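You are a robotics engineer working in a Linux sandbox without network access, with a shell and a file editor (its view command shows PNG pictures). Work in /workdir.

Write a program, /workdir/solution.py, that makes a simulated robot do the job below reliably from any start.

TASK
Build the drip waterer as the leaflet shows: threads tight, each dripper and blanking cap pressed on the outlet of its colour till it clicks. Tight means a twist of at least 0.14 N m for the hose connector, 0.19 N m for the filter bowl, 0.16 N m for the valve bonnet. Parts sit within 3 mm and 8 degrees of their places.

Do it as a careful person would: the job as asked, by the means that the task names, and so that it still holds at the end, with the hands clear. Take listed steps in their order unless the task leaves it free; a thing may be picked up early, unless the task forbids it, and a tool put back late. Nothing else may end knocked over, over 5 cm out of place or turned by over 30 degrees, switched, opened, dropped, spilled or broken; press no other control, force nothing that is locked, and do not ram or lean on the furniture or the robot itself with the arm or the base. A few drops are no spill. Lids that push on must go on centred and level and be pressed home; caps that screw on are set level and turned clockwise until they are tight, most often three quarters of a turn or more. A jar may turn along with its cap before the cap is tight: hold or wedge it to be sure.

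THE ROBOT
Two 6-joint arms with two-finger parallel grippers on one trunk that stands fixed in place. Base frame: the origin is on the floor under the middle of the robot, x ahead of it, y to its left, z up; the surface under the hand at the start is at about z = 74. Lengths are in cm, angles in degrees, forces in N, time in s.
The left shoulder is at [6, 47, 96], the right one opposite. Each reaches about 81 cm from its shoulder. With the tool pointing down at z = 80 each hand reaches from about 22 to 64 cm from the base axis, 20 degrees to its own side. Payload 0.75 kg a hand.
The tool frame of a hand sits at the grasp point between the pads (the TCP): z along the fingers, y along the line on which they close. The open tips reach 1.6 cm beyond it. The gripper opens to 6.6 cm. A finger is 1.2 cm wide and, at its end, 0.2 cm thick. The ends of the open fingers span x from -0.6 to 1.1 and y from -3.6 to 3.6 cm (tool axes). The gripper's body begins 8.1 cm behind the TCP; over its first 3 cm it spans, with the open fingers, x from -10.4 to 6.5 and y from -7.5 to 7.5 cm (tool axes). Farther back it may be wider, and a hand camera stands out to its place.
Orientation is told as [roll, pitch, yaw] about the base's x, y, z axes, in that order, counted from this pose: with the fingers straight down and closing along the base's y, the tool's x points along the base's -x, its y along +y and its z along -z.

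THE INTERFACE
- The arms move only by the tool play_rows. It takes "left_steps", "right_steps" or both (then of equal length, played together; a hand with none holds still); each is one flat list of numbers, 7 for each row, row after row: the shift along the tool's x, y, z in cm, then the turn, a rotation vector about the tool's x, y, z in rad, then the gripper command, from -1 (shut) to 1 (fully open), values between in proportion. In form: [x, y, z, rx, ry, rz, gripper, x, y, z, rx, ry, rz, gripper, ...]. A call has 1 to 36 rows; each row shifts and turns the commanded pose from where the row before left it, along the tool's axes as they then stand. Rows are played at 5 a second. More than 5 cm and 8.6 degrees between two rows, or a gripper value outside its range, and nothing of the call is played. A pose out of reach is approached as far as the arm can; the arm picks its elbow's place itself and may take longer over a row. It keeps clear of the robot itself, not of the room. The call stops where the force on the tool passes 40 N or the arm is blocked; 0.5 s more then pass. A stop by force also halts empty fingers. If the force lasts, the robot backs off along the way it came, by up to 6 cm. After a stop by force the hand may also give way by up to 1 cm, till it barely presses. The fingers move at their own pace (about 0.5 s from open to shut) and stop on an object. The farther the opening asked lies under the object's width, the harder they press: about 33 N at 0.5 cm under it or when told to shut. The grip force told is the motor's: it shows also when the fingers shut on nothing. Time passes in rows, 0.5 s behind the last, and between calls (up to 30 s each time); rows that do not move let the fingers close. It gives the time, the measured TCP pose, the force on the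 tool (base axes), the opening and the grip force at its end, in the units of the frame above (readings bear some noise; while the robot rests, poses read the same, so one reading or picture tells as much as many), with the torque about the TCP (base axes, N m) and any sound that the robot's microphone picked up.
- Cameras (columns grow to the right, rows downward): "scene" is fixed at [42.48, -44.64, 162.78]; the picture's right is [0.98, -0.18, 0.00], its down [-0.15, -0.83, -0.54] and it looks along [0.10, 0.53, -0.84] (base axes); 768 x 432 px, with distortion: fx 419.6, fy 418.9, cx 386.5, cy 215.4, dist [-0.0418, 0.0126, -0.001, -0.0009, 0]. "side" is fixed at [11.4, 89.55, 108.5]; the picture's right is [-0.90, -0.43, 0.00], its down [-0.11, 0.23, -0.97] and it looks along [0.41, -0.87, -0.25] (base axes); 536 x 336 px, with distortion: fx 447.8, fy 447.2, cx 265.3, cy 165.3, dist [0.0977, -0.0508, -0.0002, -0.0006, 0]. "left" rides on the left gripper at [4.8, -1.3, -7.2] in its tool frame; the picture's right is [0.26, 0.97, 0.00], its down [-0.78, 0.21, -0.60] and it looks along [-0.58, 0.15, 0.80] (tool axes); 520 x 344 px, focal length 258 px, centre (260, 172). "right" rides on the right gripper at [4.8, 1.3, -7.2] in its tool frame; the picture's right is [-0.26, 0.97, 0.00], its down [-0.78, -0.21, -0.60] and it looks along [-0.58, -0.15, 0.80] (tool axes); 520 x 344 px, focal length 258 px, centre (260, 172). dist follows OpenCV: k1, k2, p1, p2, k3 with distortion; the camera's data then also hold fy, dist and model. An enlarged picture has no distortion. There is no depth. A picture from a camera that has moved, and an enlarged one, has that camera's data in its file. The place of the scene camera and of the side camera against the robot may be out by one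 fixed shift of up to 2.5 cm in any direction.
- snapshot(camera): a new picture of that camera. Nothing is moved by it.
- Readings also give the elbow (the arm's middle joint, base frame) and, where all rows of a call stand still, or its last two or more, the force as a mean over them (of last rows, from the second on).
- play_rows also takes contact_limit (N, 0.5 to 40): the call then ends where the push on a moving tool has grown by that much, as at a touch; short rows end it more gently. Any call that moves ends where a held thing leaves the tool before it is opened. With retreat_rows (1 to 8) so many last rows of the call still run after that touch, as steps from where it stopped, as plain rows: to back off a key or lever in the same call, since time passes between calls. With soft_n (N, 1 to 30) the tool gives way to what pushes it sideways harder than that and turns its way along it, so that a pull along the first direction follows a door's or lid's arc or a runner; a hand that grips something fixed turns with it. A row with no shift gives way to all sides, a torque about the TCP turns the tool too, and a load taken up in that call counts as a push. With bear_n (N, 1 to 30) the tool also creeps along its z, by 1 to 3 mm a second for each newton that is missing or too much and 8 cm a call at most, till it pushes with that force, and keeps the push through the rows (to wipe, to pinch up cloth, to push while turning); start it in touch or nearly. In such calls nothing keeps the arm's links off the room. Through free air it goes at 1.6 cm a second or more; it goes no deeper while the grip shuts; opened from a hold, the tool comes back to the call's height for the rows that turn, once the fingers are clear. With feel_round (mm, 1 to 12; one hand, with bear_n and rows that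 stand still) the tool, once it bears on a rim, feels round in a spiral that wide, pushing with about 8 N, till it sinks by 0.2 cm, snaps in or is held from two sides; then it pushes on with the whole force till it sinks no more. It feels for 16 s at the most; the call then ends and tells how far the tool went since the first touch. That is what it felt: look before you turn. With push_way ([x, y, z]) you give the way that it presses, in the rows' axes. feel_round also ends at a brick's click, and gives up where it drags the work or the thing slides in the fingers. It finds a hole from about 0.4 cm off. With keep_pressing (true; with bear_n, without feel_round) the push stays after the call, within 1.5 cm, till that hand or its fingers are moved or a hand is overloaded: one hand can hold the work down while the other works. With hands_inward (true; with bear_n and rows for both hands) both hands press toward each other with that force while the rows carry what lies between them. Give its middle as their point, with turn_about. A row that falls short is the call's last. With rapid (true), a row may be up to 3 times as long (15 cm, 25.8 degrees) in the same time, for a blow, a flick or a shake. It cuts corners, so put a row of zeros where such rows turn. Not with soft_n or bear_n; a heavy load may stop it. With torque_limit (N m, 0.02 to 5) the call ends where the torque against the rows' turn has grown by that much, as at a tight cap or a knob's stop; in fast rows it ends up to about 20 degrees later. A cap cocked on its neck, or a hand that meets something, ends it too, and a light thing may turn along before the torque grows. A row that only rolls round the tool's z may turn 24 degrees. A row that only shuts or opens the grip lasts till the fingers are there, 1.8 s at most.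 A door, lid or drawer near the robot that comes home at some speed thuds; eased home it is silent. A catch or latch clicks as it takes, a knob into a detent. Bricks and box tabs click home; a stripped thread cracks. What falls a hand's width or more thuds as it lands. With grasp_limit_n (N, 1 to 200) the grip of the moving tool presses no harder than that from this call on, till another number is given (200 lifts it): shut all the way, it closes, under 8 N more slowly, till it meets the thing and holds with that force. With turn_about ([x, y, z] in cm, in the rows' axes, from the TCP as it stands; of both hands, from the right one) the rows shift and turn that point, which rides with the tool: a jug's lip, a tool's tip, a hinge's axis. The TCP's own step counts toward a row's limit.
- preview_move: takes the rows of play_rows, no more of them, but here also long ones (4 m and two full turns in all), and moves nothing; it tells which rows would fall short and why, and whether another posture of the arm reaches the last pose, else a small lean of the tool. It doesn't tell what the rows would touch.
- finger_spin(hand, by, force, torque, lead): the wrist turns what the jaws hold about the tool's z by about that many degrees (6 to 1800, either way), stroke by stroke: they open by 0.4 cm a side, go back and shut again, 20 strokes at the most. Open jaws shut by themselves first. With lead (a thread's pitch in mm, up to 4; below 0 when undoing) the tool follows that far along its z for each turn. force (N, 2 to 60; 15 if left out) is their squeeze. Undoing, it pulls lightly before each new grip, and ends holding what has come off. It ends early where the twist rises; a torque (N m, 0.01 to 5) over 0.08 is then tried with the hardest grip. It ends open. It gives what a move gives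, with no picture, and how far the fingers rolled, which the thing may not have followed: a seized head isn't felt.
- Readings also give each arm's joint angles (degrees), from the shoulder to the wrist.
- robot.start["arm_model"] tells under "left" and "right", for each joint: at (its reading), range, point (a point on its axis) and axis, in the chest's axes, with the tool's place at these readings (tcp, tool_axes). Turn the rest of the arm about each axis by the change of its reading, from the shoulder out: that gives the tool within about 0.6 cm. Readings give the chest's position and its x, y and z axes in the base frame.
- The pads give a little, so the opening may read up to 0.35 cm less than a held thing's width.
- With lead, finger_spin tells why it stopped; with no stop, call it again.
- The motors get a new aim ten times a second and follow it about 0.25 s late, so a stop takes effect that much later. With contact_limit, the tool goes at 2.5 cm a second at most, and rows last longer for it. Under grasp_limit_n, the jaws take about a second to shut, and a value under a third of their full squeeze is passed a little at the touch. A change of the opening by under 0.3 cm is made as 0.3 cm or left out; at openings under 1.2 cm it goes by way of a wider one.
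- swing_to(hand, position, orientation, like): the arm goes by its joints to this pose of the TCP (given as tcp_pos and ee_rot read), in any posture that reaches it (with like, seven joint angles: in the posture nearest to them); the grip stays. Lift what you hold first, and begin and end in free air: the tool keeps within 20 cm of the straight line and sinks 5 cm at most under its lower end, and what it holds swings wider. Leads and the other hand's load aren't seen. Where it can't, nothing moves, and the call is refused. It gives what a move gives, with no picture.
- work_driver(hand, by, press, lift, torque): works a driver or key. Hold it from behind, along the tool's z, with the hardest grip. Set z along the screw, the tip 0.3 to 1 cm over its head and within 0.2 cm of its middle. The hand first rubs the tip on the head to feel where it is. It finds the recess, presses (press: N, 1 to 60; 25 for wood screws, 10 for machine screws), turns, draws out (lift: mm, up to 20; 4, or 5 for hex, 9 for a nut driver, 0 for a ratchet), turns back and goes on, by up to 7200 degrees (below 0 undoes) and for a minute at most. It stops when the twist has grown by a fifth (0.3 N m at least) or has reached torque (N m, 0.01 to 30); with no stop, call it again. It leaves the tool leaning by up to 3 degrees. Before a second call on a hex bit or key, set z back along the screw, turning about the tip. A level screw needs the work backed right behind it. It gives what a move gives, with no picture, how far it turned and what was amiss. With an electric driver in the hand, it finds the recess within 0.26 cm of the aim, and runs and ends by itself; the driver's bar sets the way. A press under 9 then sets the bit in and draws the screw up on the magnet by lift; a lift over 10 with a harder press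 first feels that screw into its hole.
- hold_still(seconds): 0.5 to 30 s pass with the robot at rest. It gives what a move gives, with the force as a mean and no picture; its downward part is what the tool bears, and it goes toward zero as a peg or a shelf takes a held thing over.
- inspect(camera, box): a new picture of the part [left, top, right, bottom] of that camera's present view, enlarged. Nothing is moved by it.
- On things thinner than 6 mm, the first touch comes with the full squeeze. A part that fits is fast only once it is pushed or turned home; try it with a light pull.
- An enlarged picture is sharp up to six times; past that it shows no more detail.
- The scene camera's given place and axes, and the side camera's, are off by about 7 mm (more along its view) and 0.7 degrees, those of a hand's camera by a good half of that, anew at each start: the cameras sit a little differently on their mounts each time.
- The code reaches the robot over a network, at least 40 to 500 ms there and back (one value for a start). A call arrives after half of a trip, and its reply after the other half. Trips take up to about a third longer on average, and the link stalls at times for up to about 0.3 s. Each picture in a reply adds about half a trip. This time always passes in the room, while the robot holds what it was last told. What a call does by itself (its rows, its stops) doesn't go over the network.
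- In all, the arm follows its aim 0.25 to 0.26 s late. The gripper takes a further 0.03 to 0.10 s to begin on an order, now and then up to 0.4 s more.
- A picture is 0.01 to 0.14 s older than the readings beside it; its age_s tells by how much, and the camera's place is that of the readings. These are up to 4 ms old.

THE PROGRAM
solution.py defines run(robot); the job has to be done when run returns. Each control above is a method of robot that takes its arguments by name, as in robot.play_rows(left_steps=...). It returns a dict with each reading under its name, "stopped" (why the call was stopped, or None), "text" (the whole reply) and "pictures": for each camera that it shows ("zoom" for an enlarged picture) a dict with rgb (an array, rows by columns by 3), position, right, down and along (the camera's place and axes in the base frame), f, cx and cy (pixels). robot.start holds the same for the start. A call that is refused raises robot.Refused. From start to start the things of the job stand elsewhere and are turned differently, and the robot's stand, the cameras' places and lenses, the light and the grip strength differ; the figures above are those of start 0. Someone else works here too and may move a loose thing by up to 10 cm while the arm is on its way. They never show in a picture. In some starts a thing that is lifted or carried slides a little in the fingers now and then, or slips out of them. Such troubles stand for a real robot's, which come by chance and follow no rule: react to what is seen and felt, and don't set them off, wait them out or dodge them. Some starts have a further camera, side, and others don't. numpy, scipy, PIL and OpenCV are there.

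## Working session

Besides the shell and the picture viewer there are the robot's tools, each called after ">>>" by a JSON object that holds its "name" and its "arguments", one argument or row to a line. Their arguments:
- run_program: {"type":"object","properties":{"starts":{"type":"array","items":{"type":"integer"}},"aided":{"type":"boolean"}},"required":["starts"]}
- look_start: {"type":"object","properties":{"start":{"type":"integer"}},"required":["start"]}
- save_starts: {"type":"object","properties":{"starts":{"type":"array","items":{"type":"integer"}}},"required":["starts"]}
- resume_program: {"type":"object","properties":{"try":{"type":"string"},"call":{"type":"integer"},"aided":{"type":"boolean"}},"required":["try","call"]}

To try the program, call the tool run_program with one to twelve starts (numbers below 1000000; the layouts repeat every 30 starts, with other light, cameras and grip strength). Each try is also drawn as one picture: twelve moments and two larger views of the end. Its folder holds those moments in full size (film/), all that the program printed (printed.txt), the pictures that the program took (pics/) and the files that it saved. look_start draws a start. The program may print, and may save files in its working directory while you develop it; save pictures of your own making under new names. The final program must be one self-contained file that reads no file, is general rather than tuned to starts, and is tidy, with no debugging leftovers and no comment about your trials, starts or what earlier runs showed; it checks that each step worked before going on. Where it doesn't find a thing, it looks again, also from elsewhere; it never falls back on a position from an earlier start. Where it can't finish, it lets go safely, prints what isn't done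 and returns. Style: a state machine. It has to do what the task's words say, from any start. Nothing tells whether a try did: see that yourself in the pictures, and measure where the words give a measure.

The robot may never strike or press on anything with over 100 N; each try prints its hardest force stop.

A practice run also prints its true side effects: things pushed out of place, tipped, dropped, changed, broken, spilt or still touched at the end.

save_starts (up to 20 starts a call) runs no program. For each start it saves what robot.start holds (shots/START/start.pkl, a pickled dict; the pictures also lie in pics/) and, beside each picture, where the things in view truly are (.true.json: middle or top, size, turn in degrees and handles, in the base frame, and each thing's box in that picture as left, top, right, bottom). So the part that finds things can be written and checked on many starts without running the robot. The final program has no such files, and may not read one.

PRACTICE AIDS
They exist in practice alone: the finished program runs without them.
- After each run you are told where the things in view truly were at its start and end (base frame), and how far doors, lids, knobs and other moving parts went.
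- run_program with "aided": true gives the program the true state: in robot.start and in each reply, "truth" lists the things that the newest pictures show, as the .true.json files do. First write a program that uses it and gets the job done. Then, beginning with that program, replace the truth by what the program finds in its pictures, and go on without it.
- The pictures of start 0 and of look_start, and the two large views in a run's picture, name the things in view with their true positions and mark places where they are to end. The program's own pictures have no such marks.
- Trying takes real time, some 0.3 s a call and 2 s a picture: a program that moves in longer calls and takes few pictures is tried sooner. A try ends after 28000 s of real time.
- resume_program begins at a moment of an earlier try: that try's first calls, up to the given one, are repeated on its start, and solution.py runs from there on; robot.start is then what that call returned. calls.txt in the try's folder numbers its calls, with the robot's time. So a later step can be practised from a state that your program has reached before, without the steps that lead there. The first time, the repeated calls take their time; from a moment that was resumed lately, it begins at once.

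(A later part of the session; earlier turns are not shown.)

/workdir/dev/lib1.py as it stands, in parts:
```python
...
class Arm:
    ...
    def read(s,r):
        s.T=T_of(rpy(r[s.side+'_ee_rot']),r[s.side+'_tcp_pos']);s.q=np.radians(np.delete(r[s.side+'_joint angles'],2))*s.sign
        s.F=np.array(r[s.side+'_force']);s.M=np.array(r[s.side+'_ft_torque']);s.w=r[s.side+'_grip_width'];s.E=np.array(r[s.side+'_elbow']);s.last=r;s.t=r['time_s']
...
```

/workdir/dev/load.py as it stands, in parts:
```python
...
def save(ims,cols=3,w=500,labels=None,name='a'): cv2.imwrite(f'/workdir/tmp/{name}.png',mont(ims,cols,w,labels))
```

```bash
cd /workdir; cat src/e_arm.py src/f_calibration.py
```

```text
# ---------------------------------------------------------------- the arms

UPPER_ARM, FOREARM, HAND = np.array([5.955, 0.0, 30.0]), 30.0, 19.98
JOINT_LOW = np.array([-165, -95, 30, -165, 15, -168]) * DEG
JOINT_HIGH = np.array([165, 67.5, 165, 165, 120, 168]) * DEG
FULL_OPENING = 6.6
BACK_OFF = np.array([0.6, -2.8, -1.5, 0.8, 1.8, 1.0]) * DEG
# Corners of a finger in the tool's frame; y counts outward from its pad.
FINGER = np.array([(0.4, 0, 1.6), (-0.4, 0, 1.6), (0.4, 0.25, 1.6), (1.6, 0, -2.5), (1.6, 2.6, -2.5),
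                   (-1, 0, -4), (-1, 4, -4), (1.5, 0, -5.5), (1.5, 4, -5.5)])


def chain(shoulder, q):
    """The tool's pose, and a point and the axis of each joint."""
    r1 = rot_z(q[0])
    r2 = r1 @ rot_y(q[1])
    r3 = r2 @ rot_y(q[2])
    r4 = r3 @ rot_z(q[3])
    r5 = r4 @ rot_y(q[4])
    elbow = shoulder + r2 @ UPPER_ARM
    wrist = elbow + FOREARM * r3[:, 2]
    return (frame(r5 @ rot_z(q[5]), wrist + HAND * r5[:, 2]),
            np.array([shoulder, shoulder, elbow, wrist, wrist, wrist]),
            np.array([r1[:, 2], r1[:, 1], r1[:, 1], r3[:, 2], r4[:, 1], r5[:, 2]]))


def forward(shoulder, q):
    return chain(shoulder, q)[0]


def backward(shoulder, pose):
    """The elbow-up joint angles for a tool pose; the arm is stretched where it falls short."""
    wrist = pose[:3, 3] - HAND * pose[:3, 2] - shoulder
    upper, crook = norm(UPPER_ARM), np.arctan2(UPPER_ARM[0], UPPER_ARM[2])
    bend = np.arccos(np.clip((wrist @ wrist - upper ** 2 - FOREARM ** 2) / (2 * upper * FOREARM), -1, 1))
    lean = np.arctan2(norm(wrist[:2]), wrist[2]) - np.arctan2(FOREARM * np.sin(bend), upper + FOREARM * np.cos(bend))
    m = (rot_z(heading(wrist)) @ rot_y(lean + bend)).T @ pose[:3, :3]
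    return np.array([heading(wrist), lean - crook, bend + crook, np.arctan2(m[1, 2], m[0, 2]),
                     np.arccos(np.clip(m[2, 2], -1, 1)), np.arctan2(m[2, 1], -m[2, 0])])


def tool_pose(position, yaw, tilt=0.0, spin=0.0):
    """Fingers down, leaning by tilt so that they point toward yaw, then spun about their axis."""
    return frame(rot_z(yaw) @ rot_y(-tilt) @ rot_z(spin) @ TOOL_DOWN, position)


def usual_lag(q, way):
    """How far friction and weight keep the joints behind their aims after a move that way."""
    load = 5.4 * np.sin(q[1] + 0.2) + 4.1 * np.sin(q[1] + q[2])
    rising = np.array([0.17, 1.3 - 0.18 * load, 0.5, 0.1, 0.25, 0.25])
    falling = np.array([-0.17, -0.2 - 0.26 * load, -0.5, -0.1, -0.35, -0.25])
    return np.where(way > 0, rising, falling) * DEG


class Arm:
    """One arm.  Its poses are true ones: the readings corrected by the joint offsets found for it."""

    def __init__(self, robot, side):
        start = robot.start
        self.robot, self.side = robot, side
        self.sign = 1 if side == "left" else -1
        self.shoulder = np.array(start["chest position"]) + start["arm_model"][side]["point"][1]
        self.base, self.offsets, self.mount = self.shoulder, np.zeros(6), np.eye(4)
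        self.opening, self.squeeze = FULL_OPENING, None
        self.update(start)
        self.camera_place = inverse(self.reading) @ Picture(start["pictures"][side]).pose
        self.resume(0.75 * DEG)

    def update(self, reply):
        angles = Rotation.from_euler("xyz", reply[self.side + "_ee_rot"], degrees=True)
        self.reading = frame(angles.as_matrix() @ TOOL_DOWN, reply[self.side + "_tcp_pos"])
        self.joints = backward(self.shoulder, self.reading)
        self.width = reply[self.side + "_grip_width"]
        self.force = np.array(reply[self.side + "_force"])
        self.reply = reply

    @property
    def pose(self):
        return forward(self.base, self.joints + self.offsets)

    @property
    def camera(self):
        """The hand camera's pose in the tool's frame."""
        return self.camera_place @ self.mount

    def joints_for(self, pose):
        return backward(self.base, pose) - self.offsets

    def reaches(self, pose):
        q = self.joints_for(pose)
        return bool(np.all((q > JOINT_LOW) & (q < JOINT_HIGH)))

    def bearing(self, position):
        return heading(np.asarray(position)[:2] - self.shoulder[:2])

    def play(self, aims, **options):
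        """Plays one row for each set of joint aims; tells whether all rows were played."""
        if self.squeeze is not None:
            options["grasp_limit_n"] = self.squeeze
        grip = 2 * self.opening / FULL_OPENING - 1
        for first in range(0, len(aims), 36):
            path = [self.aim] + list(aims[first:first + 36])
            poses = [forward(self.shoulder, q) for q in path]
            rows = [[*pose_step(inverse(a) @ b), grip] for a, b in zip(poses, poses[1:])]
            self.update(self.robot.play_rows(**{self.side + "_steps": np.ravel(rows).tolist()}, **options))
            if self.reply["stopped"]:
                self.resume()
                return False
            self.aim = path[-1]
        return True

    def resume(self, sag=0.0):
        """Takes up the aim again after the robot has ended or steered a move by itself."""
        self.aim = self.joints - (0, sag, 0, 0, 0, 0)
        self.way = np.zeros(6)

    def follow(self, path, **options):
        """Moves through the joint angles of the path, with the aims leading by the joints' friction."""
        lag, last, way, aims = self.aim - self.joints, self.joints, self.way.copy(), []
        ahead = list(path[1:]) + [path[-1]]
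        for q, following in zip(path, ahead):
            change = following - last
            turned = (np.abs(change) > 0.25 * DEG) & (np.sign(change) != way)
            way = np.where(turned, np.sign(change), way)
            lag = np.where(turned, usual_lag(q, way), lag + usual_lag(q, way) - usual_lag(last, way))
            aims.append(q + lag)
            last = q
        self.way = way
        return self.play(self.divided(aims), **options)

    def divided(self, aims):
        """The aims, with more put between those that lie too far apart for one row."""
        rows, last = [], self.aim
        for aim in aims:
            step = pose_step(inverse(forward(self.shoulder, last)) @ forward(self.shoulder, aim))
            count = int(max(norm(step[:3]) / 4.4, norm(step[3:]) / (7.8 * DEG))) + 1
            rows += [last + (aim - last) * k / count for k in range(1, count + 1)]
            last = aim
        return rows

    def swing(self, goal, **options):
        """Moves joint by joint to the pose, easing in and out."""
        change = self.joints_for(goal) - self.joints
        rows = max(norm(goal[:3, 3] - self.pose[:3, 3]) / 3.0, np.abs(change).max() / (5.5 * DEG))
        shares = np.linspace(0, 1, int(rows) + 3)[1:]
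        shares = 0.5 * shares + 0.25 * (1 - np.cos(np.pi * shares))
        self.way = np.zeros(6)
        if not self.follow([self.joints + share * change for share in shares], **options):
            return False
        doubt = self.joints + usual_lag(self.joints, change) - self.aim
        self.aim = self.aim + np.where(np.abs(change) > 4 * DEG, doubt - np.clip(doubt, -0.3 * DEG, 0.3 * DEG), 0)
        return True

    def slide(self, goal, step=1.5, **options):
        """Moves along a straight line to the pose, step cm a row."""
        start = self.pose
        shift, twist = goal[:3, 3] - start[:3, 3], turn_vector(goal[:3, :3] @ start[:3, :3].T)
        count = int(max(norm(shift) / step, norm(twist) / (5 * DEG))) + 1
        poses = [frame(turn(twist * k / count) @ start[:3, :3], start[:3, 3] + shift * k / count)
                 for k in range(1, count + 1)]
        return self.follow([self.joints_for(pose) for pose in poses], **options)

    def miss(self, goal, point):
        """The shift and turn (base axes) that a point of the tool still lacks."""
        pose = self.pose
        return np.concatenate([apply(goal, point) - apply(pose, point), turn_vector(goal[:3, :3] @ pose[:3, :3].T)])

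    def push(self, shift, step=0.3, **options):
        """Shifts the aim along a straight line, as it stands: friction and contact forces stay as they are."""
        pose, count = self.pose, int(norm(shift) / step) + 1
        lag = self.aim - self.joints
        return self.play([self.joints_for(shifted(pose, np.multiply(shift, k / count))) + lag
                          for k in range(1, count + 1)], **options)

    def roll(self, angle, step=20 * DEG, **options):
        """Turns the last joint alone."""
        count = int(abs(angle) / step) + 1
        return self.play([self.aim + (0, 0, 0, 0, 0, angle * k / count) for k in range(1, count + 1)], **options)

    def settle(self, goal, point=(0, 0, 0), across=0.05, height=0.2, tries=8):
        """Brings a point of the tool to where the goal puts it, coming from above each time.

        The joints stick and slip, so each try backs off and comes in from the same side."""
        limits = np.array([across, across, height, 0.6 * DEG, 0.6 * DEG, 2 * DEG])
        target, self.way = self.joints_for(goal), -np.sign(BACK_OFF)
        aim = target + usual_lag(target, self.way)
        for attempt in range(tries):
            self.play(self.divided([aim + share * BACK_OFF for share in (1, 1, 0.7, 0.45, 0.2, 0)]))
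            miss = self.miss(goal, point) / limits
            if max(norm(miss[:2]), abs(miss[2]), norm(miss[3:5]) / 1.5) < 1 + 0.1 * attempt:
                return True
            aim = aim + (target - self.joints) * (1.0, 0.7, 0.5)[min(attempt, 2)]
        return False

    def set_fingers(self, opening, squeeze=None):
        self.opening = float(np.clip(opening, 0, FULL_OPENING))
        self.squeeze = squeeze or self.squeeze
        self.play([self.aim] * 2)

    def photograph(self, box=None):
        """A picture of the hand's camera, or of a part of its view, with the fingers masked."""
        if box is None:
            reply, name = self.robot.snapshot(camera=self.side), self.side
        else:
            reply, name = self.robot.inspect(camera=self.side, box=[int(edge) for edge in box]), "zoom"
        picture = Picture(reply["pictures"][name])
        self.reading = picture.pose @ inverse(self.camera_place)
        self.joints = backward(self.shoulder, self.reading)
        picture.pose = self.pose @ self.camera
        for side in (-1, 1):
            corners = (FINGER + (0, self.width / 2, 0)) * (1, side, 1)
            picture.hide(apply(inverse(self.camera), corners), 0.02)
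        return picture

# ---------------------------------------------------------------- calibration

OFFSET_SPREAD = np.array([1.0, 0.5, 0.6, 2.5, 2.2, 2.2]) * DEG
MOUNT_SPREAD = np.array([0.35, 0.35, 0.35, 0.35 * DEG, 0.35 * DEG, 0.35 * DEG])
BASE_SPREAD = np.array([0.5, 0.5, 0.5])
ARM_SCATTER = np.array([0.02, 0.02, 0.02, 0.0006, 0.0006, 0.0006])


class Calibration:
    """Joint offsets, camera mounts and the manifold's place, fitted to all views of the manifold.

    The unknowns are fifteen for each arm, then x, y and yaw for each place the manifold has had."""

    def __init__(self, arms):
        self.arms, self.views = list(arms), []
        self.spread = np.tile(np.concatenate([OFFSET_SPREAD, MOUNT_SPREAD, BASE_SPREAD]), len(arms))
        self.prior = np.zeros(len(self.spread))
        self.values, self.covariance = self.prior.copy(), np.diag(self.spread ** 2)

    @property
    def manifold(self):
        return on_table(*self.values[-3:])

    def relocate(self, pose, shift, yaw):
        """Begins a new place of the manifold, known to the given shift and yaw."""
        place, spread = [pose[0, 3], pose[1, 3], heading(pose[:, 0])], np.array([shift, shift, yaw])
        self.prior, self.values = np.append(self.prior, place), np.append(self.values, place)
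        self.spread = np.append(self.spread, spread)
        self.covariance = np.pad(self.covariance, (0, 3))
        self.covariance[-3:, -3:] = np.diag(spread ** 2)

    def predicted(self, values, arm, joints, end):
        own = values[15 * self.arms.index(arm):][:15]
        camera = forward(arm.shoulder + own[12:], joints + own[:6]) @ arm.camera_place @ step_pose(own[6:12])
        return inverse(camera) @ on_table(*values[end - 3:end])

    def linearised(self, arm, joints, end):
        """The manifold's expected pose in the camera's frame and how it moves with the unknowns."""
        pose = self.predicted(self.values, arm, joints, end)
        rows, first = np.zeros((6, len(self.values))), 15 * self.arms.index(arm)
        for k in [*range(first, first + 15), *range(end - 3, end)]:
            values = self.values.copy()
            values[k] += 1e-5
            rows[:, k] = pose_step(self.predicted(values, arm, joints, end) @ inverse(pose)) / 1e-5
        return pose, rows

    def expect(self, arm):
        pose, rows = self.linearised(arm, arm.joints, len(self.values))
        return pose, rows @ self.covariance @ rows.T + np.diag((2 * ARM_SCATTER) ** 2)

    def add(self, arm, pose, information):
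        """Adds a measured pose of the manifold in the arm's camera and fits the unknowns anew."""
        weight = np.linalg.inv(np.linalg.inv(information + 1e-6 * np.eye(6)) + np.diag(ARM_SCATTER ** 2))
        self.views.append((arm, arm.joints.copy(), len(self.values), pose, weight))
        for robust in (0, 1):
            total, pull = np.diag(self.spread ** -2.0), (self.prior - self.values) / self.spread ** 2
            for owner, joints, end, seen, weight in self.views:
                expected, rows = self.linearised(owner, joints, end)
                miss = pose_step(seen @ inverse(expected))
                weight = weight / (1 + robust * (miss @ weight @ miss) / 30)
                total += rows.T @ weight @ rows
                pull += rows.T @ weight @ miss
            self.covariance = np.linalg.inv(total)
            self.values = self.values + self.covariance @ pull
        for k, owner in enumerate(self.arms):
            own = self.values[15 * k:][:15]
            owner.offsets, owner.mount, owner.base = own[:6], step_pose(own[6:12]), owner.shoulder + own[12:]
```

```bash
cd /workdir; cat dev/harness.py dev/common.py dev/build.sh dev/resume.py dev/show.py dev/load.py dev/calls.py dev/startinfo.py; cat tmp/e1.py
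```

```text
# ================================================================ DEV HARNESS
import pickle, time, traceback
np.set_printoptions(precision=2, suppress=True, linewidth=220)
LOG = []
def note(tag, **kw): LOG.append(dict(kind='note', tag=tag, n=SPY.count, **kw))
def extra(r): return [l for l in r['text'].split('\n') if not l.startswith(('left_','right_','chest','time','left joints','right joints'))]
class Spy:
    def __init__(s, robot):
        s.r = robot; s.start = robot.start; s.Refused = robot.Refused; s.count = 0; s.truth = robot.start.get('truth'); s.tag=''; s.time=0
    def __getattr__(s, name):
        f = getattr(s.r, name)
        def call(**kw):
            r = f(**kw); s.count += 1; s.time=r.get('time_s',s.time)
            if r.get('truth'): s.truth = r['truth']
            pics = {k: {**p, 'rgb': cv2.imencode('.png', np.ascontiguousarray(p['rgb']))[1]} for k, p in (r.get('pictures') or {}).items()}
            LOG.append(dict(kind=name, n=s.count, tag=s.tag, kw={k: v for k, v in kw.items()}, r={k: v for k, v in r.items() if k != 'pictures'}, pics=pics))
            return r
        return call
def manT(truth):
    m = [t for t in truth if t['name'] == 'drip manifold'][0]
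    return on_table(m['centre'][0], m['centre'][1], m['yaw'] * DEG)
def thing(name, truth=None):
    return [t for t in (truth or SPY.truth) if t['name'] == name]
def zoom_on(cam, X, half, tag):
    c = cams()[cam]; d = np.array(X, float) - c['position']; z = d @ c['along']
    u = c['cx'] + c['f'] * (d @ c['right']) / z; v = c['cy'] + c['f'] * (d @ c['down']) / z; h = half * c['f'] / z
    H, W = c['rgb'].shape[:2]; u = np.clip(u, h * 1.6, W - h * 1.6); v = np.clip(v, h, H - h)
    SPY.tag = tag; r = SPY.inspect(camera=cam, box=[int(u - 1.6 * h), int(v - h), int(u + 1.6 * h), int(v + h)]); SPY.tag = ''
    return r
def run(robot):
    global SPY
    SPY = Spy(robot)
    try: main(SPY)
    except Exception: traceback.print_exc()
    finally: pickle.dump(LOG, open('log.pkl', 'wb'))
import base64, zlib, io
class _P(pickle.Pickler):
    def persistent_id(s, o):
        if o is SPY: return 'spy'
        if isinstance(o, type) and globals().get(o.__name__) is o and o.__module__ == Spy.__module__: return o.__name__
class _U(pickle.Unpickler):
    def persistent_load(s, i): return SPY if i == 'spy' else globals()[i]
def checkpoint(tag, obj):
    b = io.BytesIO(); _P(b).dump(obj); LOG.append(dict(kind='check', tag=tag, n=SPY.count, blob=base64.b64encode(zlib.compress(b.getvalue())).decode(), truth=SPY.truth, cams=cams()))
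def cams(): return globals().get('CAMS') or {k: {**p, 'rgb': np.zeros(p['rgb'].shape[:2] + (0,))} for k, p in SPY.start['pictures'].items()}
def restore():
    SPY.count = RESUME['n']; SPY.truth = pickle.loads(RESUME['truth']); globals()['CAMS'] = pickle.loads(RESUME['cams'])
    return _U(io.BytesIO(zlib.decompress(base64.b64decode(RESUME['blob'])))).load()
def look(cal, arm, mounted=(), wide=True):
    p = arm.photograph(); G, cov = cal.expect(arm)
    S = search_manifold(p, G, cov, mounted) if np.trace(cov[:3, :3]) > 0.15 ** 2 else None
    T, info, m, n = fit_manifold([p], G, np.diag([1, 1, 1, .05, .05, .05]) ** 2, mounted, S)
    d = pose_step(T @ inverse(G)); ok = m > 0.45 * n and m > 25
    if ok: cal.add(arm, T, info)
    note('look', side=arm.side, m=m, ex=n, d=d, ok=ok)
    return ok, m, n, inverse(G)[:3, 3] - inverse(T)[:3, 3]
def calib_views(cal, arm):
    M = cal.manifold; out = []
    for u, dist, tilt, spin, side in ((0, 38, 5, 0, 0), (-3, 30, 25, 0, 20), (0, 28, 0, 70, 0), (3, 28, 0, 140, 0), (0, 26, 20, 40, -30), (-3, 24, -10, 0, 0), (0, 28, 20, -50, 30), (3, 30, 0, -110, 0), (0, 22, 10, -20, 0)):
        tgt = apply(M, [u + (-2 if arm.sign > 0 else 6), -1, 4])
        for k in range(12):
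            T = tool_pose([0, 0, 0], arm.bearing(tgt) + side * DEG * arm.sign, (tilt + 5 * k) * DEG, spin * DEG * arm.sign)
            T[:3, 3] = tgt - dist * (T[:3, :3] @ [-0.33, 0.1 * arm.sign, 0.94]) - T[:3, :3] @ [4.8, 0, -7.2]
            if T[2,3] < 89: T[:3,3] -= T[:3, :3] @ [-0.33, 0.1 * arm.sign, 0.94] * (89 - T[2,3]) * 1.2
            if arm.reaches(T) and T[0, 3] < 58: out.append(T); break
    return out
def park(arm): arm.swing(tool_pose([25, 35 * arm.sign, 108], 0))
def calibrate(cal, arm):
    for T in calib_views(cal, arm):
        arm.swing(T); arm.play([arm.aim]*2); r = look(cal, arm); print(r[1], r[2], '%.2f' % norm(r[3]), end=' | ')
    print('offsets', arm.offsets / DEG, pose_step(arm.mount)[:3], pose_step(arm.mount)[3:] / DEG, 'base', arm.base - arm.shoulder, 'M', cal.values[-3:-1], cal.values[-1] / DEG)
    k = 15 * cal.arms.index(arm); sd = np.sqrt(np.diag(cal.covariance)); print('sd', sd[k:k+6] / DEG, sd[k+6:k+9], sd[k+9:k+12] / DEG)
HEIGHT = {'filter screen': 5.2, 'valve piston': 3.4, 'valve spring': 2.0, 'filter bowl': 6.2, 'valve bonnet': 5.1, 'hose connector': 4.3, 'blanking cap': 1.8}
def st(arm, tag):
    print(tag, 't', SPY.time, 'p', arm.pose[:3, 3], 'w', arm.width, 'gf', arm.reply.get(arm.side + '_gripper_force'), 'F', arm.force.round(), extra(arm.reply))
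def rel(cal, name, near=None):
    ts = thing(name)
    if near is not None: ts = sorted(ts, key=lambda t: norm(np.array(t['centre'][:2]) - near[:2]))
    if not ts: return None
    t = ts[0]; return apply(inverse(cal.manifold), t['centre']), t['tilt'], t['yaw'], t['foot_top_z']
def shot(arm, tag, box=None):
    SPY.tag = tag; p = arm.photograph(box); SPY.tag = ''; note('pose', side=arm.side, pose=arm.pose, cam=arm.camera, w=arm.width); return p
def pick(arm, name, xy, h, opening, squeeze, tilt=0, spin=0):
    p = np.array([xy[0], xy[1], TABLE + h]); yaw = arm.bearing(p)
    while not arm.reaches(tool_pose(p, yaw, tilt * DEG)) or not arm.reaches(tool_pose(p + [0, 0, 5], yaw, tilt * DEG)): tilt += 2
    T = tool_pose(p, yaw + spin * DEG, tilt * DEG); arm.opening = opening
    arm.swing(shifted(T, -T[:3, 2] * 14)); shot(arm, name + ' far')
    up = max(3, HEIGHT.get(name, 3.1) - h + 2.2)
    arm.slide(shifted(T, [0, 0, up + 1])); ok = arm.settle(shifted(T, [0, 0, up]), across=.08); shot(arm, name + ' near')
    arm.push(T[:3, 3] - arm.pose[:3, 3], .5); print('tilt', tilt, ok, 'miss', arm.miss(T, (0, 0, 0))[:3]); shot(arm, name + ' around')
    arm.set_fingers(0, squeeze); st(arm, 'gripped'); held = inverse(arm.pose) @ on_table(*xy)
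    arm.slide(shifted(arm.pose, [0, 0, 92 - p[2]]), 2); shot(arm, name + ' held'); print('held', held[:3, 3], thing(name)[0]['tilt'] if thing(name) else None)
    return held
def over(arm, cal, held, xy, z, spin=0):
    p = apply(cal.manifold, [xy[0], xy[1], z]); T = frame(None, p) @ inverse(held); y = heading(-T[:3, 0])
    return frame(rot_z(arm.bearing(p) + spin * DEG - y), p) @ inverse(held)
def true_held(arm, name, held, near=None):
    t = sorted(thing(name), key=lambda t: norm(np.array(t['centre']) - arm.pose[:3, 3]))[0]; H = HEIGHT.get(name, 3.1)
    d = np.array(t['centre']) - apply(arm.pose @ held, [0, 0, H / 2]); print('in hand off', d, 'tilt', t['tilt'])
    return shifted(held, arm.pose[:3, :3].T @ d)
def hover(arm, cal, name, held, xy, z, off=(0, 0), spin=0, mounted=()):
    G = over(arm, cal, held, xy, z + 2.5, spin); arm.swing(shifted(G, [0, 0, 3])); arm.slide(G)
    SPY.tag = name + ' hover'; print('look', *look(cal, arm, mounted)); SPY.tag = ''; note('pose', side=arm.side, pose=arm.pose, cam=arm.camera, w=arm.width)
    held = true_held(arm, name, held)
    G = over(arm, cal, held, np.add(xy, off), z, spin); n = SPY.count; ok = arm.settle(G, held[:3, 3]); print('settle', ok, SPY.count - n, arm.miss(G, held[:3, 3])[:3])
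    return held
def foot(arm, cal, held): return apply(inverse(cal.manifold) @ arm.pose, held[:3, 3])
def peek(cal, name, xy, tag):
    zoom_on('side', apply(cal.manifold, [xy[0], xy[1], 7]), 5, tag); print(tag, rel(cal, name, apply(cal.manifold, [xy[0], xy[1], 7])))
def put(arm, held, xy):
    p = np.array([xy[0], xy[1], TABLE]); T = frame(None, p) @ inverse(held); G = frame(rot_z(arm.bearing(p) - heading(-T[:3, 0])), p) @ inverse(held)
    arm.swing(shifted(G, [0, 0, 8])); arm.slide(shifted(G, [0, 0, 1])); arm.push(G[:3, 3] - arm.pose[:3, 3] - [0, 0, .3]); st(arm, 'put')
    arm.set_fingers(arm.width + 1.5); arm.slide(shifted(arm.pose, [0, 0, 8]))
def spin(arm, **kw):
    r = SPY.finger_spin(hand=arm.side, **kw); arm.update(r); arm.resume(); arm.opening = arm.width; st(arm, 'spin'); print('   q6', arm.joints[5] / DEG)
def tq(arm): return arm.reply[arm.side + '_ft_torque'][2]
def axis_goal(arm, cal, xy, z, q6):
    p = apply(cal.manifold, [xy[0], xy[1], z]); T = tool_pose(p, arm.bearing(p)); return T @ frame(rot_z(q6 - arm.joints_for(T)[5]))
#!/bin/bash
# build.sh [extra files...]: src + extras -> solution.py
cd /workdir; cat src/*.py "$@" > solution.py; python3 -m py_compile solution.py && wc -l solution.py
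import sys,pickle,glob
log=pickle.load(open(f'/workdir/runs/{sys.argv[1]}/log.pkl','rb'));cs=[e for e in log if e['kind']=='check']
if len(sys.argv)<3: print([(i,e['tag'],e['n']) for i,e in enumerate(cs)]);sys.exit()
e=cs[int(sys.argv[2])] if sys.argv[2].lstrip('-').isdigit() else [e for e in cs if e['tag']==sys.argv[2]][-1]
open('/workdir/tmp/resume.py','w').write('RESUME = '+repr(dict(n=e['n'],blob=e['blob'],truth=pickle.dumps(e['truth']),cams=pickle.dumps(e['cams'])))+'\n');print(e['tag'],'call',e['n'])
exec(open('/workdir/dev/load.py').read())
import re
log=getlog(sys.argv[1]);es=[e for e in log if e.get('pics')]
sel=sys.argv[2]
if re.fullmatch(r'[\d,\-]+',sel):
    ns=[];
    for p in sel.split(','):
        a=p.split('-');ns+=list(range(int(a[0]),int(a[-1])+1))
    es=[e for e in es if e['n'] in ns]
else: es=[e for e in es if re.search(sel,e['tag'])]
cols=int(sys.argv[3]) if len(sys.argv)>3 else 3;es=es[:int(sys.argv[4]) if len(sys.argv)>4 else 12]
save([np.ascontiguousarray(pdata(e)['rgb'][:,:,::-1]) for e in es],cols,1560//cols,[f"{e['n']} {e['tag']}" for e in es])
import glob,pickle,sys,time
import numpy as np
np.set_printoptions(precision=2,suppress=True,linewidth=220)
for _f in sorted(glob.glob('/workdir/src/*.py')): exec(compile(open(_f).read(),_f,'exec'))
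sys.path.insert(0,'/workdir/dev')
from mont import mont
def manT(truth):
    m=[t for t in truth if t['name']=='drip manifold'][0]
    return on_table(m['centre'][0],m['centre'][1],m['yaw']*DEG)
def dots(im,px,col,k=1,r=1):
    for p in np.reshape(px,(-1,2)):
        if np.all(np.abs(p)<5000): cv2.circle(im,tuple(np.int32(np.round(((p+.5)*k-.5)*8))),int(r*8),col,-1,cv2.LINE_AA,3)
def bgr(p,k=1,g=1):
    im=cv2.resize(p.rgb[:,:,::-1],None,fx=k,fy=k,interpolation=cv2.INTER_CUBIC)
    return np.ascontiguousarray((255*(im/255.)**g).astype(np.uint8))
def plot(series,w=500,h=330,title=''):
    im=np.full((h,w,3),255,np.uint8);A=np.vstack([np.c_[x,y] for x,y in series]);lo,hi=A.min(0),A.max(0);lo,hi=lo-.05*(hi-lo)-1e-9,hi+.05*(hi-lo)+1e-9
    P=lambda a:np.c_[(a[:,0]-lo[0])/(hi[0]-lo[0])*w,(hi[1]-a[:,1])/(hi[1]-lo[1])*h]
    o=P(np.zeros((1,2)))[0].clip(-9,5000).astype(int);cv2.line(im,(o[0],0),(o[0],h),(200,200,200));cv2.line(im,(0,o[1]),(w,o[1]),(200,200,200))
    cols=[(255,0,0),(0,160,0),(0,0,255),(200,0,200),(0,160,200),(200,160,0),(0,0,0),(120,120,120)]
    for k,(x,y) in enumerate(series): dots(im,P(np.c_[x,y]),cols[k%8],r=2)
    cv2.putText(im,f'{title} x[{lo[0]:.2f},{hi[0]:.2f}] y[{lo[1]:.2f},{hi[1]:.2f}]',(3,14),0,.45,(0,0,0));cv2.rectangle(im,(0,0),(w-1,h-1),(0,0,0));return im
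def getlog(run):
    return pickle.load(open(glob.glob(f'/workdir/runs/{run}*/log.pkl')[0] if '_' not in run else f'/workdir/runs/{run}/log.pkl','rb'))
def pdata(e):
    p=list(e['pics'].values())[0];return {**p,'rgb':cv2.imdecode(p['rgb'],1)}
def readT(r,side): return frame(Rotation.from_euler('xyz',r[side+'_ee_rot'],degrees=True).as_matrix()@TOOL_DOWN,r[side+'_tcp_pos'])
SH={'left':np.array([6,47,96.]),'right':np.array([6,-47,96.])}
def save(ims,cols=3,w=500,labels=None,name='a'): cv2.imwrite(f'/workdir/tmp/{name}.png',mont(ims,cols,w,labels))
exec(open('/workdir/dev/load.py').read())
log=getlog(sys.argv[1]);a,b=int(sys.argv[2]),int(sys.argv[3])
for e in log:
    if not a<=e['n']<=b: continue
    if e['kind'] in('note',): print('   note',e['tag'],{k:(np.round(v,2).tolist() if isinstance(v,np.ndarray) else v) for k,v in e.items() if k not in('kind','tag','n') and np.size(v)<10});continue
    if e['kind']=='check': continue
    r=e['r'];kw={k:v for k,v in e['kw'].items() if 'steps' not in k};s=''
    for side in('left','right'):
        if side+'_steps' in e['kw']:
            R=np.reshape(e['kw'][side+'_steps'],(-1,7));s+=f"{side[0]} {len(R)} rows sum {R[:,:3].sum(0)} {np.degrees(R[:,3:6].sum(0)).round()} g{R[-1,6]:.2f} -> {r[side+'_tcp_pos']} {r[side+'_ee_rot']} F{r[side+'_force']} M{r[side+'_ft_torque']} w{r[side+'_grip_width']} gf{r[side+'_gripper_force']}"
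    print(e['n'],r.get('time_s'),e['kind'][:4],e['tag'],kw or '',s,[l for l in r['text'].split('\n') if not l.startswith(('left_','right_','chest','time','left joints','right joints'))] if 'play' in e['kind'] else '')
import sys,json,glob
T={}
for f in glob.glob(f'/workdir/shots/{int(sys.argv[1])%30}/pics/*.true.json'):
    d=json.load(open(f))
    for t in (d if isinstance(d,list) else d.get('things',d.get('truth'))): T[(t['name'],round(t['centre'][0]),round(t['centre'][1]))]=dict(name=t['name'],centre=t['centre'])
open('/workdir/tmp/resume.py','a').write('START = '+repr(list(T.values()))+'\n')
def main(robot):
    L, R, cal = restore(); t0 = {t['name']: t['centre'][:2] for t in START}
    for name, xy, h, op, tilt, off in (('red dripper', (14.2, -2.6), 1.9, 4.0, 20, (0, 0)), ('yellow dripper', (14.2, 2.6), 1.8, 4.0, 31, (.15, 0)), ('blanking cap', (9.6, -2.6), 1.7, 3.6, 30, (0, .1))):
        held = pick(R, name, t0[name], h, op, 200, tilt); checkpoint(name + ' held', (L, R, cal, held))
        held = hover(R, cal, name, held, xy, 7.2, off); checkpoint(name + ' hover', (L, R, cal, held)); peek(cal, name, xy, 'hover')
        for k in range(14):
            R.push([0, 0, -.35], .15); print(' foot', foot(R, cal, held), R.force.round(), *extra(R.reply))
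            if R.reply['stopped'] or 'click' in R.reply['text'] or R.force[2] > 32: break
        peek(cal, name, xy, 'in'); shot(R, name + ' pressed'); R.set_fingers(R.width + 1.0); R.slide(shifted(R.pose, [0, 0, 6])); peek(cal, name, xy, 'free'); shot(R, name + ' done')
        checkpoint(name + ' done', (L, R, cal))
```

View /workdir/start0/pics/000_scene.png

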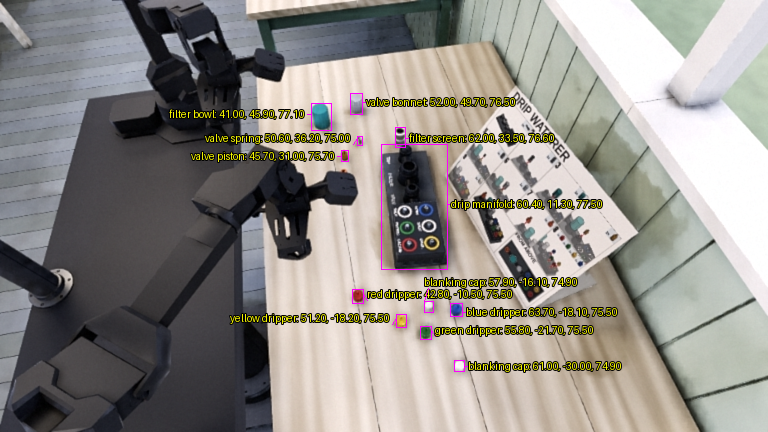

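```bash
cd /workdir; ls runs shots/0 shots/0/pics; cat dev/mont.py; python3 -c "
import pickle,numpy as np
np.set_printoptions(precision=2,suppress=True,linewidth=200)
s=pickle.load(open('shots/0/start.pkl','rb'));print(s['arm_model']['left']);print({k:list(v.keys()) for k,v in s['pictures'].items()})
"; python3 - <<'E'
import json,glob
for n in range(30):
    print(n,[f.split('/')[-1][4:-10] for f in sorted(glob.glob(f'/workdir/shots/{n}/pics/*.true.json'))],end='; ')
E
```

```text
runs:
003_start10
004_start10
005_start1
005_start10
005_start14
005_start2
006_start16
006_start2
006_start25
006_start28
007_start0
008_start0
009_start2
010_start2
010_start26
011_start2
011_start26
012_start26
013_start26
014_start26
015_start26
016_start26

shots/0:
pics
start.pkl

shots/0/pics:
000_left.json
000_left.png
000_left.true.json
000_right.json
000_right.png
000_right.true.json
000_scene.json
000_scene.png
000_scene.true.json
000_side.json
000_side.png
000_side.true.json
import sys,pickle,cv2,numpy as np
def mont(ims,cols=2,w=760,labels=None):
    out=[]
    h=max(int(round(i.shape[0]*w/i.shape[1])) for i in ims)
    for k,i in enumerate(ims):
        j=cv2.resize(i,(w,int(round(i.shape[0]*w/i.shape[1]))),interpolation=cv2.INTER_AREA if i.shape[1]>w else cv2.INTER_CUBIC)
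        j=np.pad(j,((0,h-j.shape[0]),(0,0),(0,0)))
        if labels: cv2.putText(j,str(labels[k]),(5,20),0,0.6,(0,0,255),2)
        out.append(j)
    while len(out)%cols: out.append(np.zeros_like(out[0]))
    return np.vstack([np.hstack(out[i:i+cols]) for i in range(0,len(out),cols)])
if __name__=='__main__':
    log=pickle.load(open(sys.argv[1],'rb'))
    sel=sys.argv[2].split(',')
    cols=int(sys.argv[3]) if len(sys.argv)>3 else 2
    es=[e for s in sel for e in log if e['tag']==s]
    for e in es: print(e['tag'],e['pic']['rgb'].shape,e['pic']['f'],e['pic']['cx'],e['pic']['cy'])
    cv2.imwrite('tmp/a.png',mont([np.ascontiguousarray(e['pic']['rgb'][:,:,::-1]) for e in es],cols,1500//cols,[e['tag'] for e in es]))
{'at': [59.73, 9.43, 0.0, 70.59, 0.01, 100.58, 59.61], 'range': [[-175.0, 175.0], [-104.0, 70.0], [0.0, 0.0], [2.0, 178.0], [-175.0, 175.0], [-105.0, 126.0], [-175.0, 175.0]], 'point': [[6.0, 47.0, -4.8], [6.0, 47.0, 0.0], [6.0, 47.0, 0.0], [11.44, 37.68, 28.62], [21.37, 20.67, 32.08], [26.33, 12.16, 33.82], [26.28, 12.26, 23.34]], 'axis': [[0.0, 0.0, -1.0], [0.8636, 0.5041, 0.0], [0.0, 0.0, 0.0], [0.8636, 0.5041, 0.0], [-0.4965, 0.8506, -0.1733], [0.8636, 0.5041, -0.0002], [0.0055, -0.0089, 0.9999]], 'slides': [False, False, False, False, False, False, False], 'tcp': [26.23, 12.34, 13.84], 'tool_axes': [[-1.0, 0.0013, 0.0047], [0.0013, 1.0, 0.0089], [-0.0047, 0.0089, -1.0]]}
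{'scene': ['position', 'right', 'down', 'along', 'f', 'cx', 'cy', 'fy', 'dist', 'model', 'age_s', 'rgb'], 'right': ['position', 'right', 'down', 'along', 'f', 'cx', 'cy', 'age_s', 'rgb'], 'left': ['position', 'right', 'down', 'along', 'f', 'cx', 'cy', 'age_s', 'rgb'], 'side': ['position', 'right', 'down', 'along', 'f', 'cx', 'cy', 'fy', 'dist', 'model', 'age_s', 'rgb']}
0 ['left', 'right', 'scene', 'side']; 1 ['left', 'right', 'scene', 'side']; 2 ['left', 'right', 'scene', 'side']; 3 ['left', 'right', 'scene', 'side']; 4 ['left', 'right', 'scene', 'side']; 5 ['left', 'right', 'scene', 'side']; 6 ['left', 'right', 'scene', 'side']; 7 ['left', 'right', 'scene', 'side']; 8 ['left', 'right', 'scene', 'side']; 9 ['left', 'right', 'scene', 'side']; 10 ['left', 'right', 'scene', 'side']; 11 ['left', 'right', 'scene', 'side']; 12 ['left', 'right', 'scene', 'side']; 13 ['left', 'right', 'scene', 'side']; 14 ['left', 'right', 'scene', 'side']; 15 ['left', 'right', 'scene', 'side']; 16 ['left', 'right', 'scene', 'side']; 17 ['left', 'right', 'scene', 'side']; 18 ['left', 'right', 'scene', 'side']; 19 ['left', 'right', 'scene', 'side']; 20 ['left', 'right', 'scene', 'side']; 21 ['left', 'right', 'scene', 'side']; 22 ['left', 'right', 'scene', 'side']; 23 ['left', 'right', 'scene', 'side']; 24 ['left', 'right', 'scene', 'side']; 25 ['left', 'right', 'scene', 'side']; 26 ['left', 'right', 'scene', 'side']; 27 ['left', 'right', 'scene', 'side']; 28 ['left', 'right', 'scene', 'side']; 29 ['left', 'right', 'scene', 'side']; 
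```

```bash
cd /workdir; cat > tmp/v.py <<'E'
exec(open('/workdir/dev/load.py').read())
import json
ims=[]
for n in range(30):
    s=pickle.load(open(f'shots/{n}/start.pkl','rb'));p=s['pictures']['scene']
    print(n,np.round(p['position'],0),np.round(p['along'],2),round(p['f']),p['rgb'].shape[:2],'side',np.round(s['pictures']['side']['position']),'L',np.round(s['left_tcp_pos']),'R',np.round(s['right_tcp_pos']))
    if n<12: ims.append(np.ascontiguousarray(p['rgb'][:,:,::-1]))
save(ims,3,520,list(range(12)))
E
rm -f tmp/a.png; python3 tmp/v.py
```

```text
0 [ 42. -45. 163.] [ 0.1   0.53 -0.84] 420 (432, 768) side [ 11.  90. 108.] L [ 26.  12. 110.] R [ 34.  -9. 102.]
1 [ 20.  87. 138.] [ 0.32 -0.75 -0.57] 439 (432, 768) side [-22. -48. 116.] L [ 32.  16. 108.] R [ 28.  -9. 108.]
2 [ 13. -46. 153.] [ 0.33  0.57 -0.75] 498 (432, 768) side [ 16.  93. 108.] L [ 38.  23. 105.] R [34. -8. 97.]
3 [ 11.  81. 147.] [ 0.43 -0.62 -0.66] 507 (432, 768) side [ 12. -71. 118.] L [ 31.  18. 107.] R [ 28.  -9. 107.]
4 [ 28.  82. 150.] [ 0.24 -0.69 -0.68] 422 (432, 768) side [ 32. -77. 115.] L [ 32.  15. 104.] R [ 32. -14. 102.]
5 [ -5.  86. 140.] [ 0.59 -0.59 -0.55] 556 (432, 768) side [ 35. -72. 109.] L [ 36.  22. 104.] R [35. -4. 97.]
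6 [ -4. -53. 186.] [ 0.38  0.47 -0.79] 556 (432, 768) side [ 11. -68. 119.] L [ 36.  22. 107.] R [ 28.  -9. 107.]
7 [ 23.  86. 134.] [ 0.31 -0.76 -0.57] 417 (432, 768) side [-14. -39. 115.] L [ 37.  20. 101.] R [ 28.  -9. 108.]
8 [ 34. -75. 185.] [ 0.13  0.62 -0.77] 556 (432, 768) side [ 25. -73. 121.] L [ 35.  22. 102.] R [ 27. -10. 106.]
9 [ 34. -52. 160.] [ 0.16  0.57 -0.81] 412 (432, 768) side [  2.  84. 107.] L [ 26.  13. 107.] R [ 33. -14. 104.]
10 [ 15.  20. 179.] [ 0.36 -0.11 -0.93] 556 (432, 768) side [-23. -39. 126.] L [39. 16. 97.] R [ 27. -10. 107.]
11 [ 17.  78. 151.] [ 0.31 -0.65 -0.7 ] 431 (432, 768) side [  14. -103.  129.] L [ 30.  19. 109.] R [34. -8. 97.]
12 [ 84. -54. 146.] [-0.42  0.56 -0.72] 411 (432, 768) side [  15. -112.  112.] L [ 35.  22. 101.] R [ 35.  -8. 103.]
13 [ 10.  78. 142.] [ 0.47 -0.56 -0.68] 545 (432, 768) side [-17. -37. 120.] L [ 37.  29. 108.] R [35. -3. 97.]
14 [ 58.  19. 179.] [-0.06 -0.04 -1.  ] 527 (432, 768) side [ 15.  85. 128.] L [ 36.  22. 107.] R [ 40. -13.  97.]
15 [ 55.  85. 140.] [-0.1  -0.77 -0.62] 412 (432, 768) side [  6. 120. 127.] L [ 42.  27. 105.] R [ 34.  -9. 101.]
16 [ 28. -57. 143.] [ 0.21  0.74 -0.64] 461 (432, 768) side [ -5.  78. 127.] L [ 31.  17. 106.] R [ 29.  -5. 106.]
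17 [ 31. -73. 178.] [ 0.13  0.66 -0.74] 556 (432, 768) side [ 14. -63. 121.] L [ 31.  17. 107.] R [ 34. -11. 104.]
18 [ 41. -55. 142.] [ 0.04  0.74 -0.67] 419 (432, 768) side [ 14. 100. 118.] L [ 40.  35. 100.] R [35. -7. 97.]
19 [ 21.  23. 179.] [ 0.27 -0.1  -0.96] 511 (432, 768) side [-31. -32. 106.] L [ 36.  22. 107.] R [ 34.  -9. 100.]
20 [ 46. -68. 140.] [-0.02  0.78 -0.62] 442 (432, 768) side [ -9. -95. 133.] L [ 31.  18. 109.] R [ 34. -11. 104.]
21 [ 39.  16. 183.] [ 0.15 -0.06 -0.99] 546 (432, 768) side [-20. -29. 127.] L [ 37.  19. 100.] R [ 28.  -9. 108.]
22 [ 16.  21. 175.] [ 0.34 -0.16 -0.93] 556 (432, 768) side [-29. -30. 115.] L [ 31.  17. 109.] R [ 33. -14. 105.]
23 [ 54. -64. 140.] [ 0.02  0.77 -0.64] 405 (432, 768) side [  30. -149.  120.] L [ 45.  28. 100.] R [35. -6. 97.]
24 [ 86.  62. 152.] [-0.42 -0.52 -0.74] 464 (432, 768) side [  1.  81. 111.] L [ 37.  25. 108.] R [ 34. -10. 102.]
25 [ 23. -38. 168.] [ 0.31  0.44 -0.84] 453 (432, 768) side [ -3.  76. 129.] L [ 32.  16. 105.] R [ 35.  -6. 102.]
26 [ 78. -33. 158.] [-0.4   0.44 -0.81] 422 (432, 768) side [ -7.  87. 122.] L [ 41.  37. 102.] R [35. -4. 97.]
27 [ 40.  90. 147.] [ 0.2  -0.72 -0.67] 432 (432, 768) side [ 16.  25. 177.] L [ 35.  23. 102.] R [35. -6. 97.]
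28 [ 29. -47. 164.] [ 0.18  0.55 -0.82] 425 (432, 768) side [ 38. -80. 116.] L [ 30.  18. 108.] R [ 33. -14. 106.]
29 [ 36. -51. 159.] [ 0.19  0.59 -0.79] 406 (432, 768) side [  14. -107.  119.] L [ 31.  18. 108.] R [35. -7. 97.]
```

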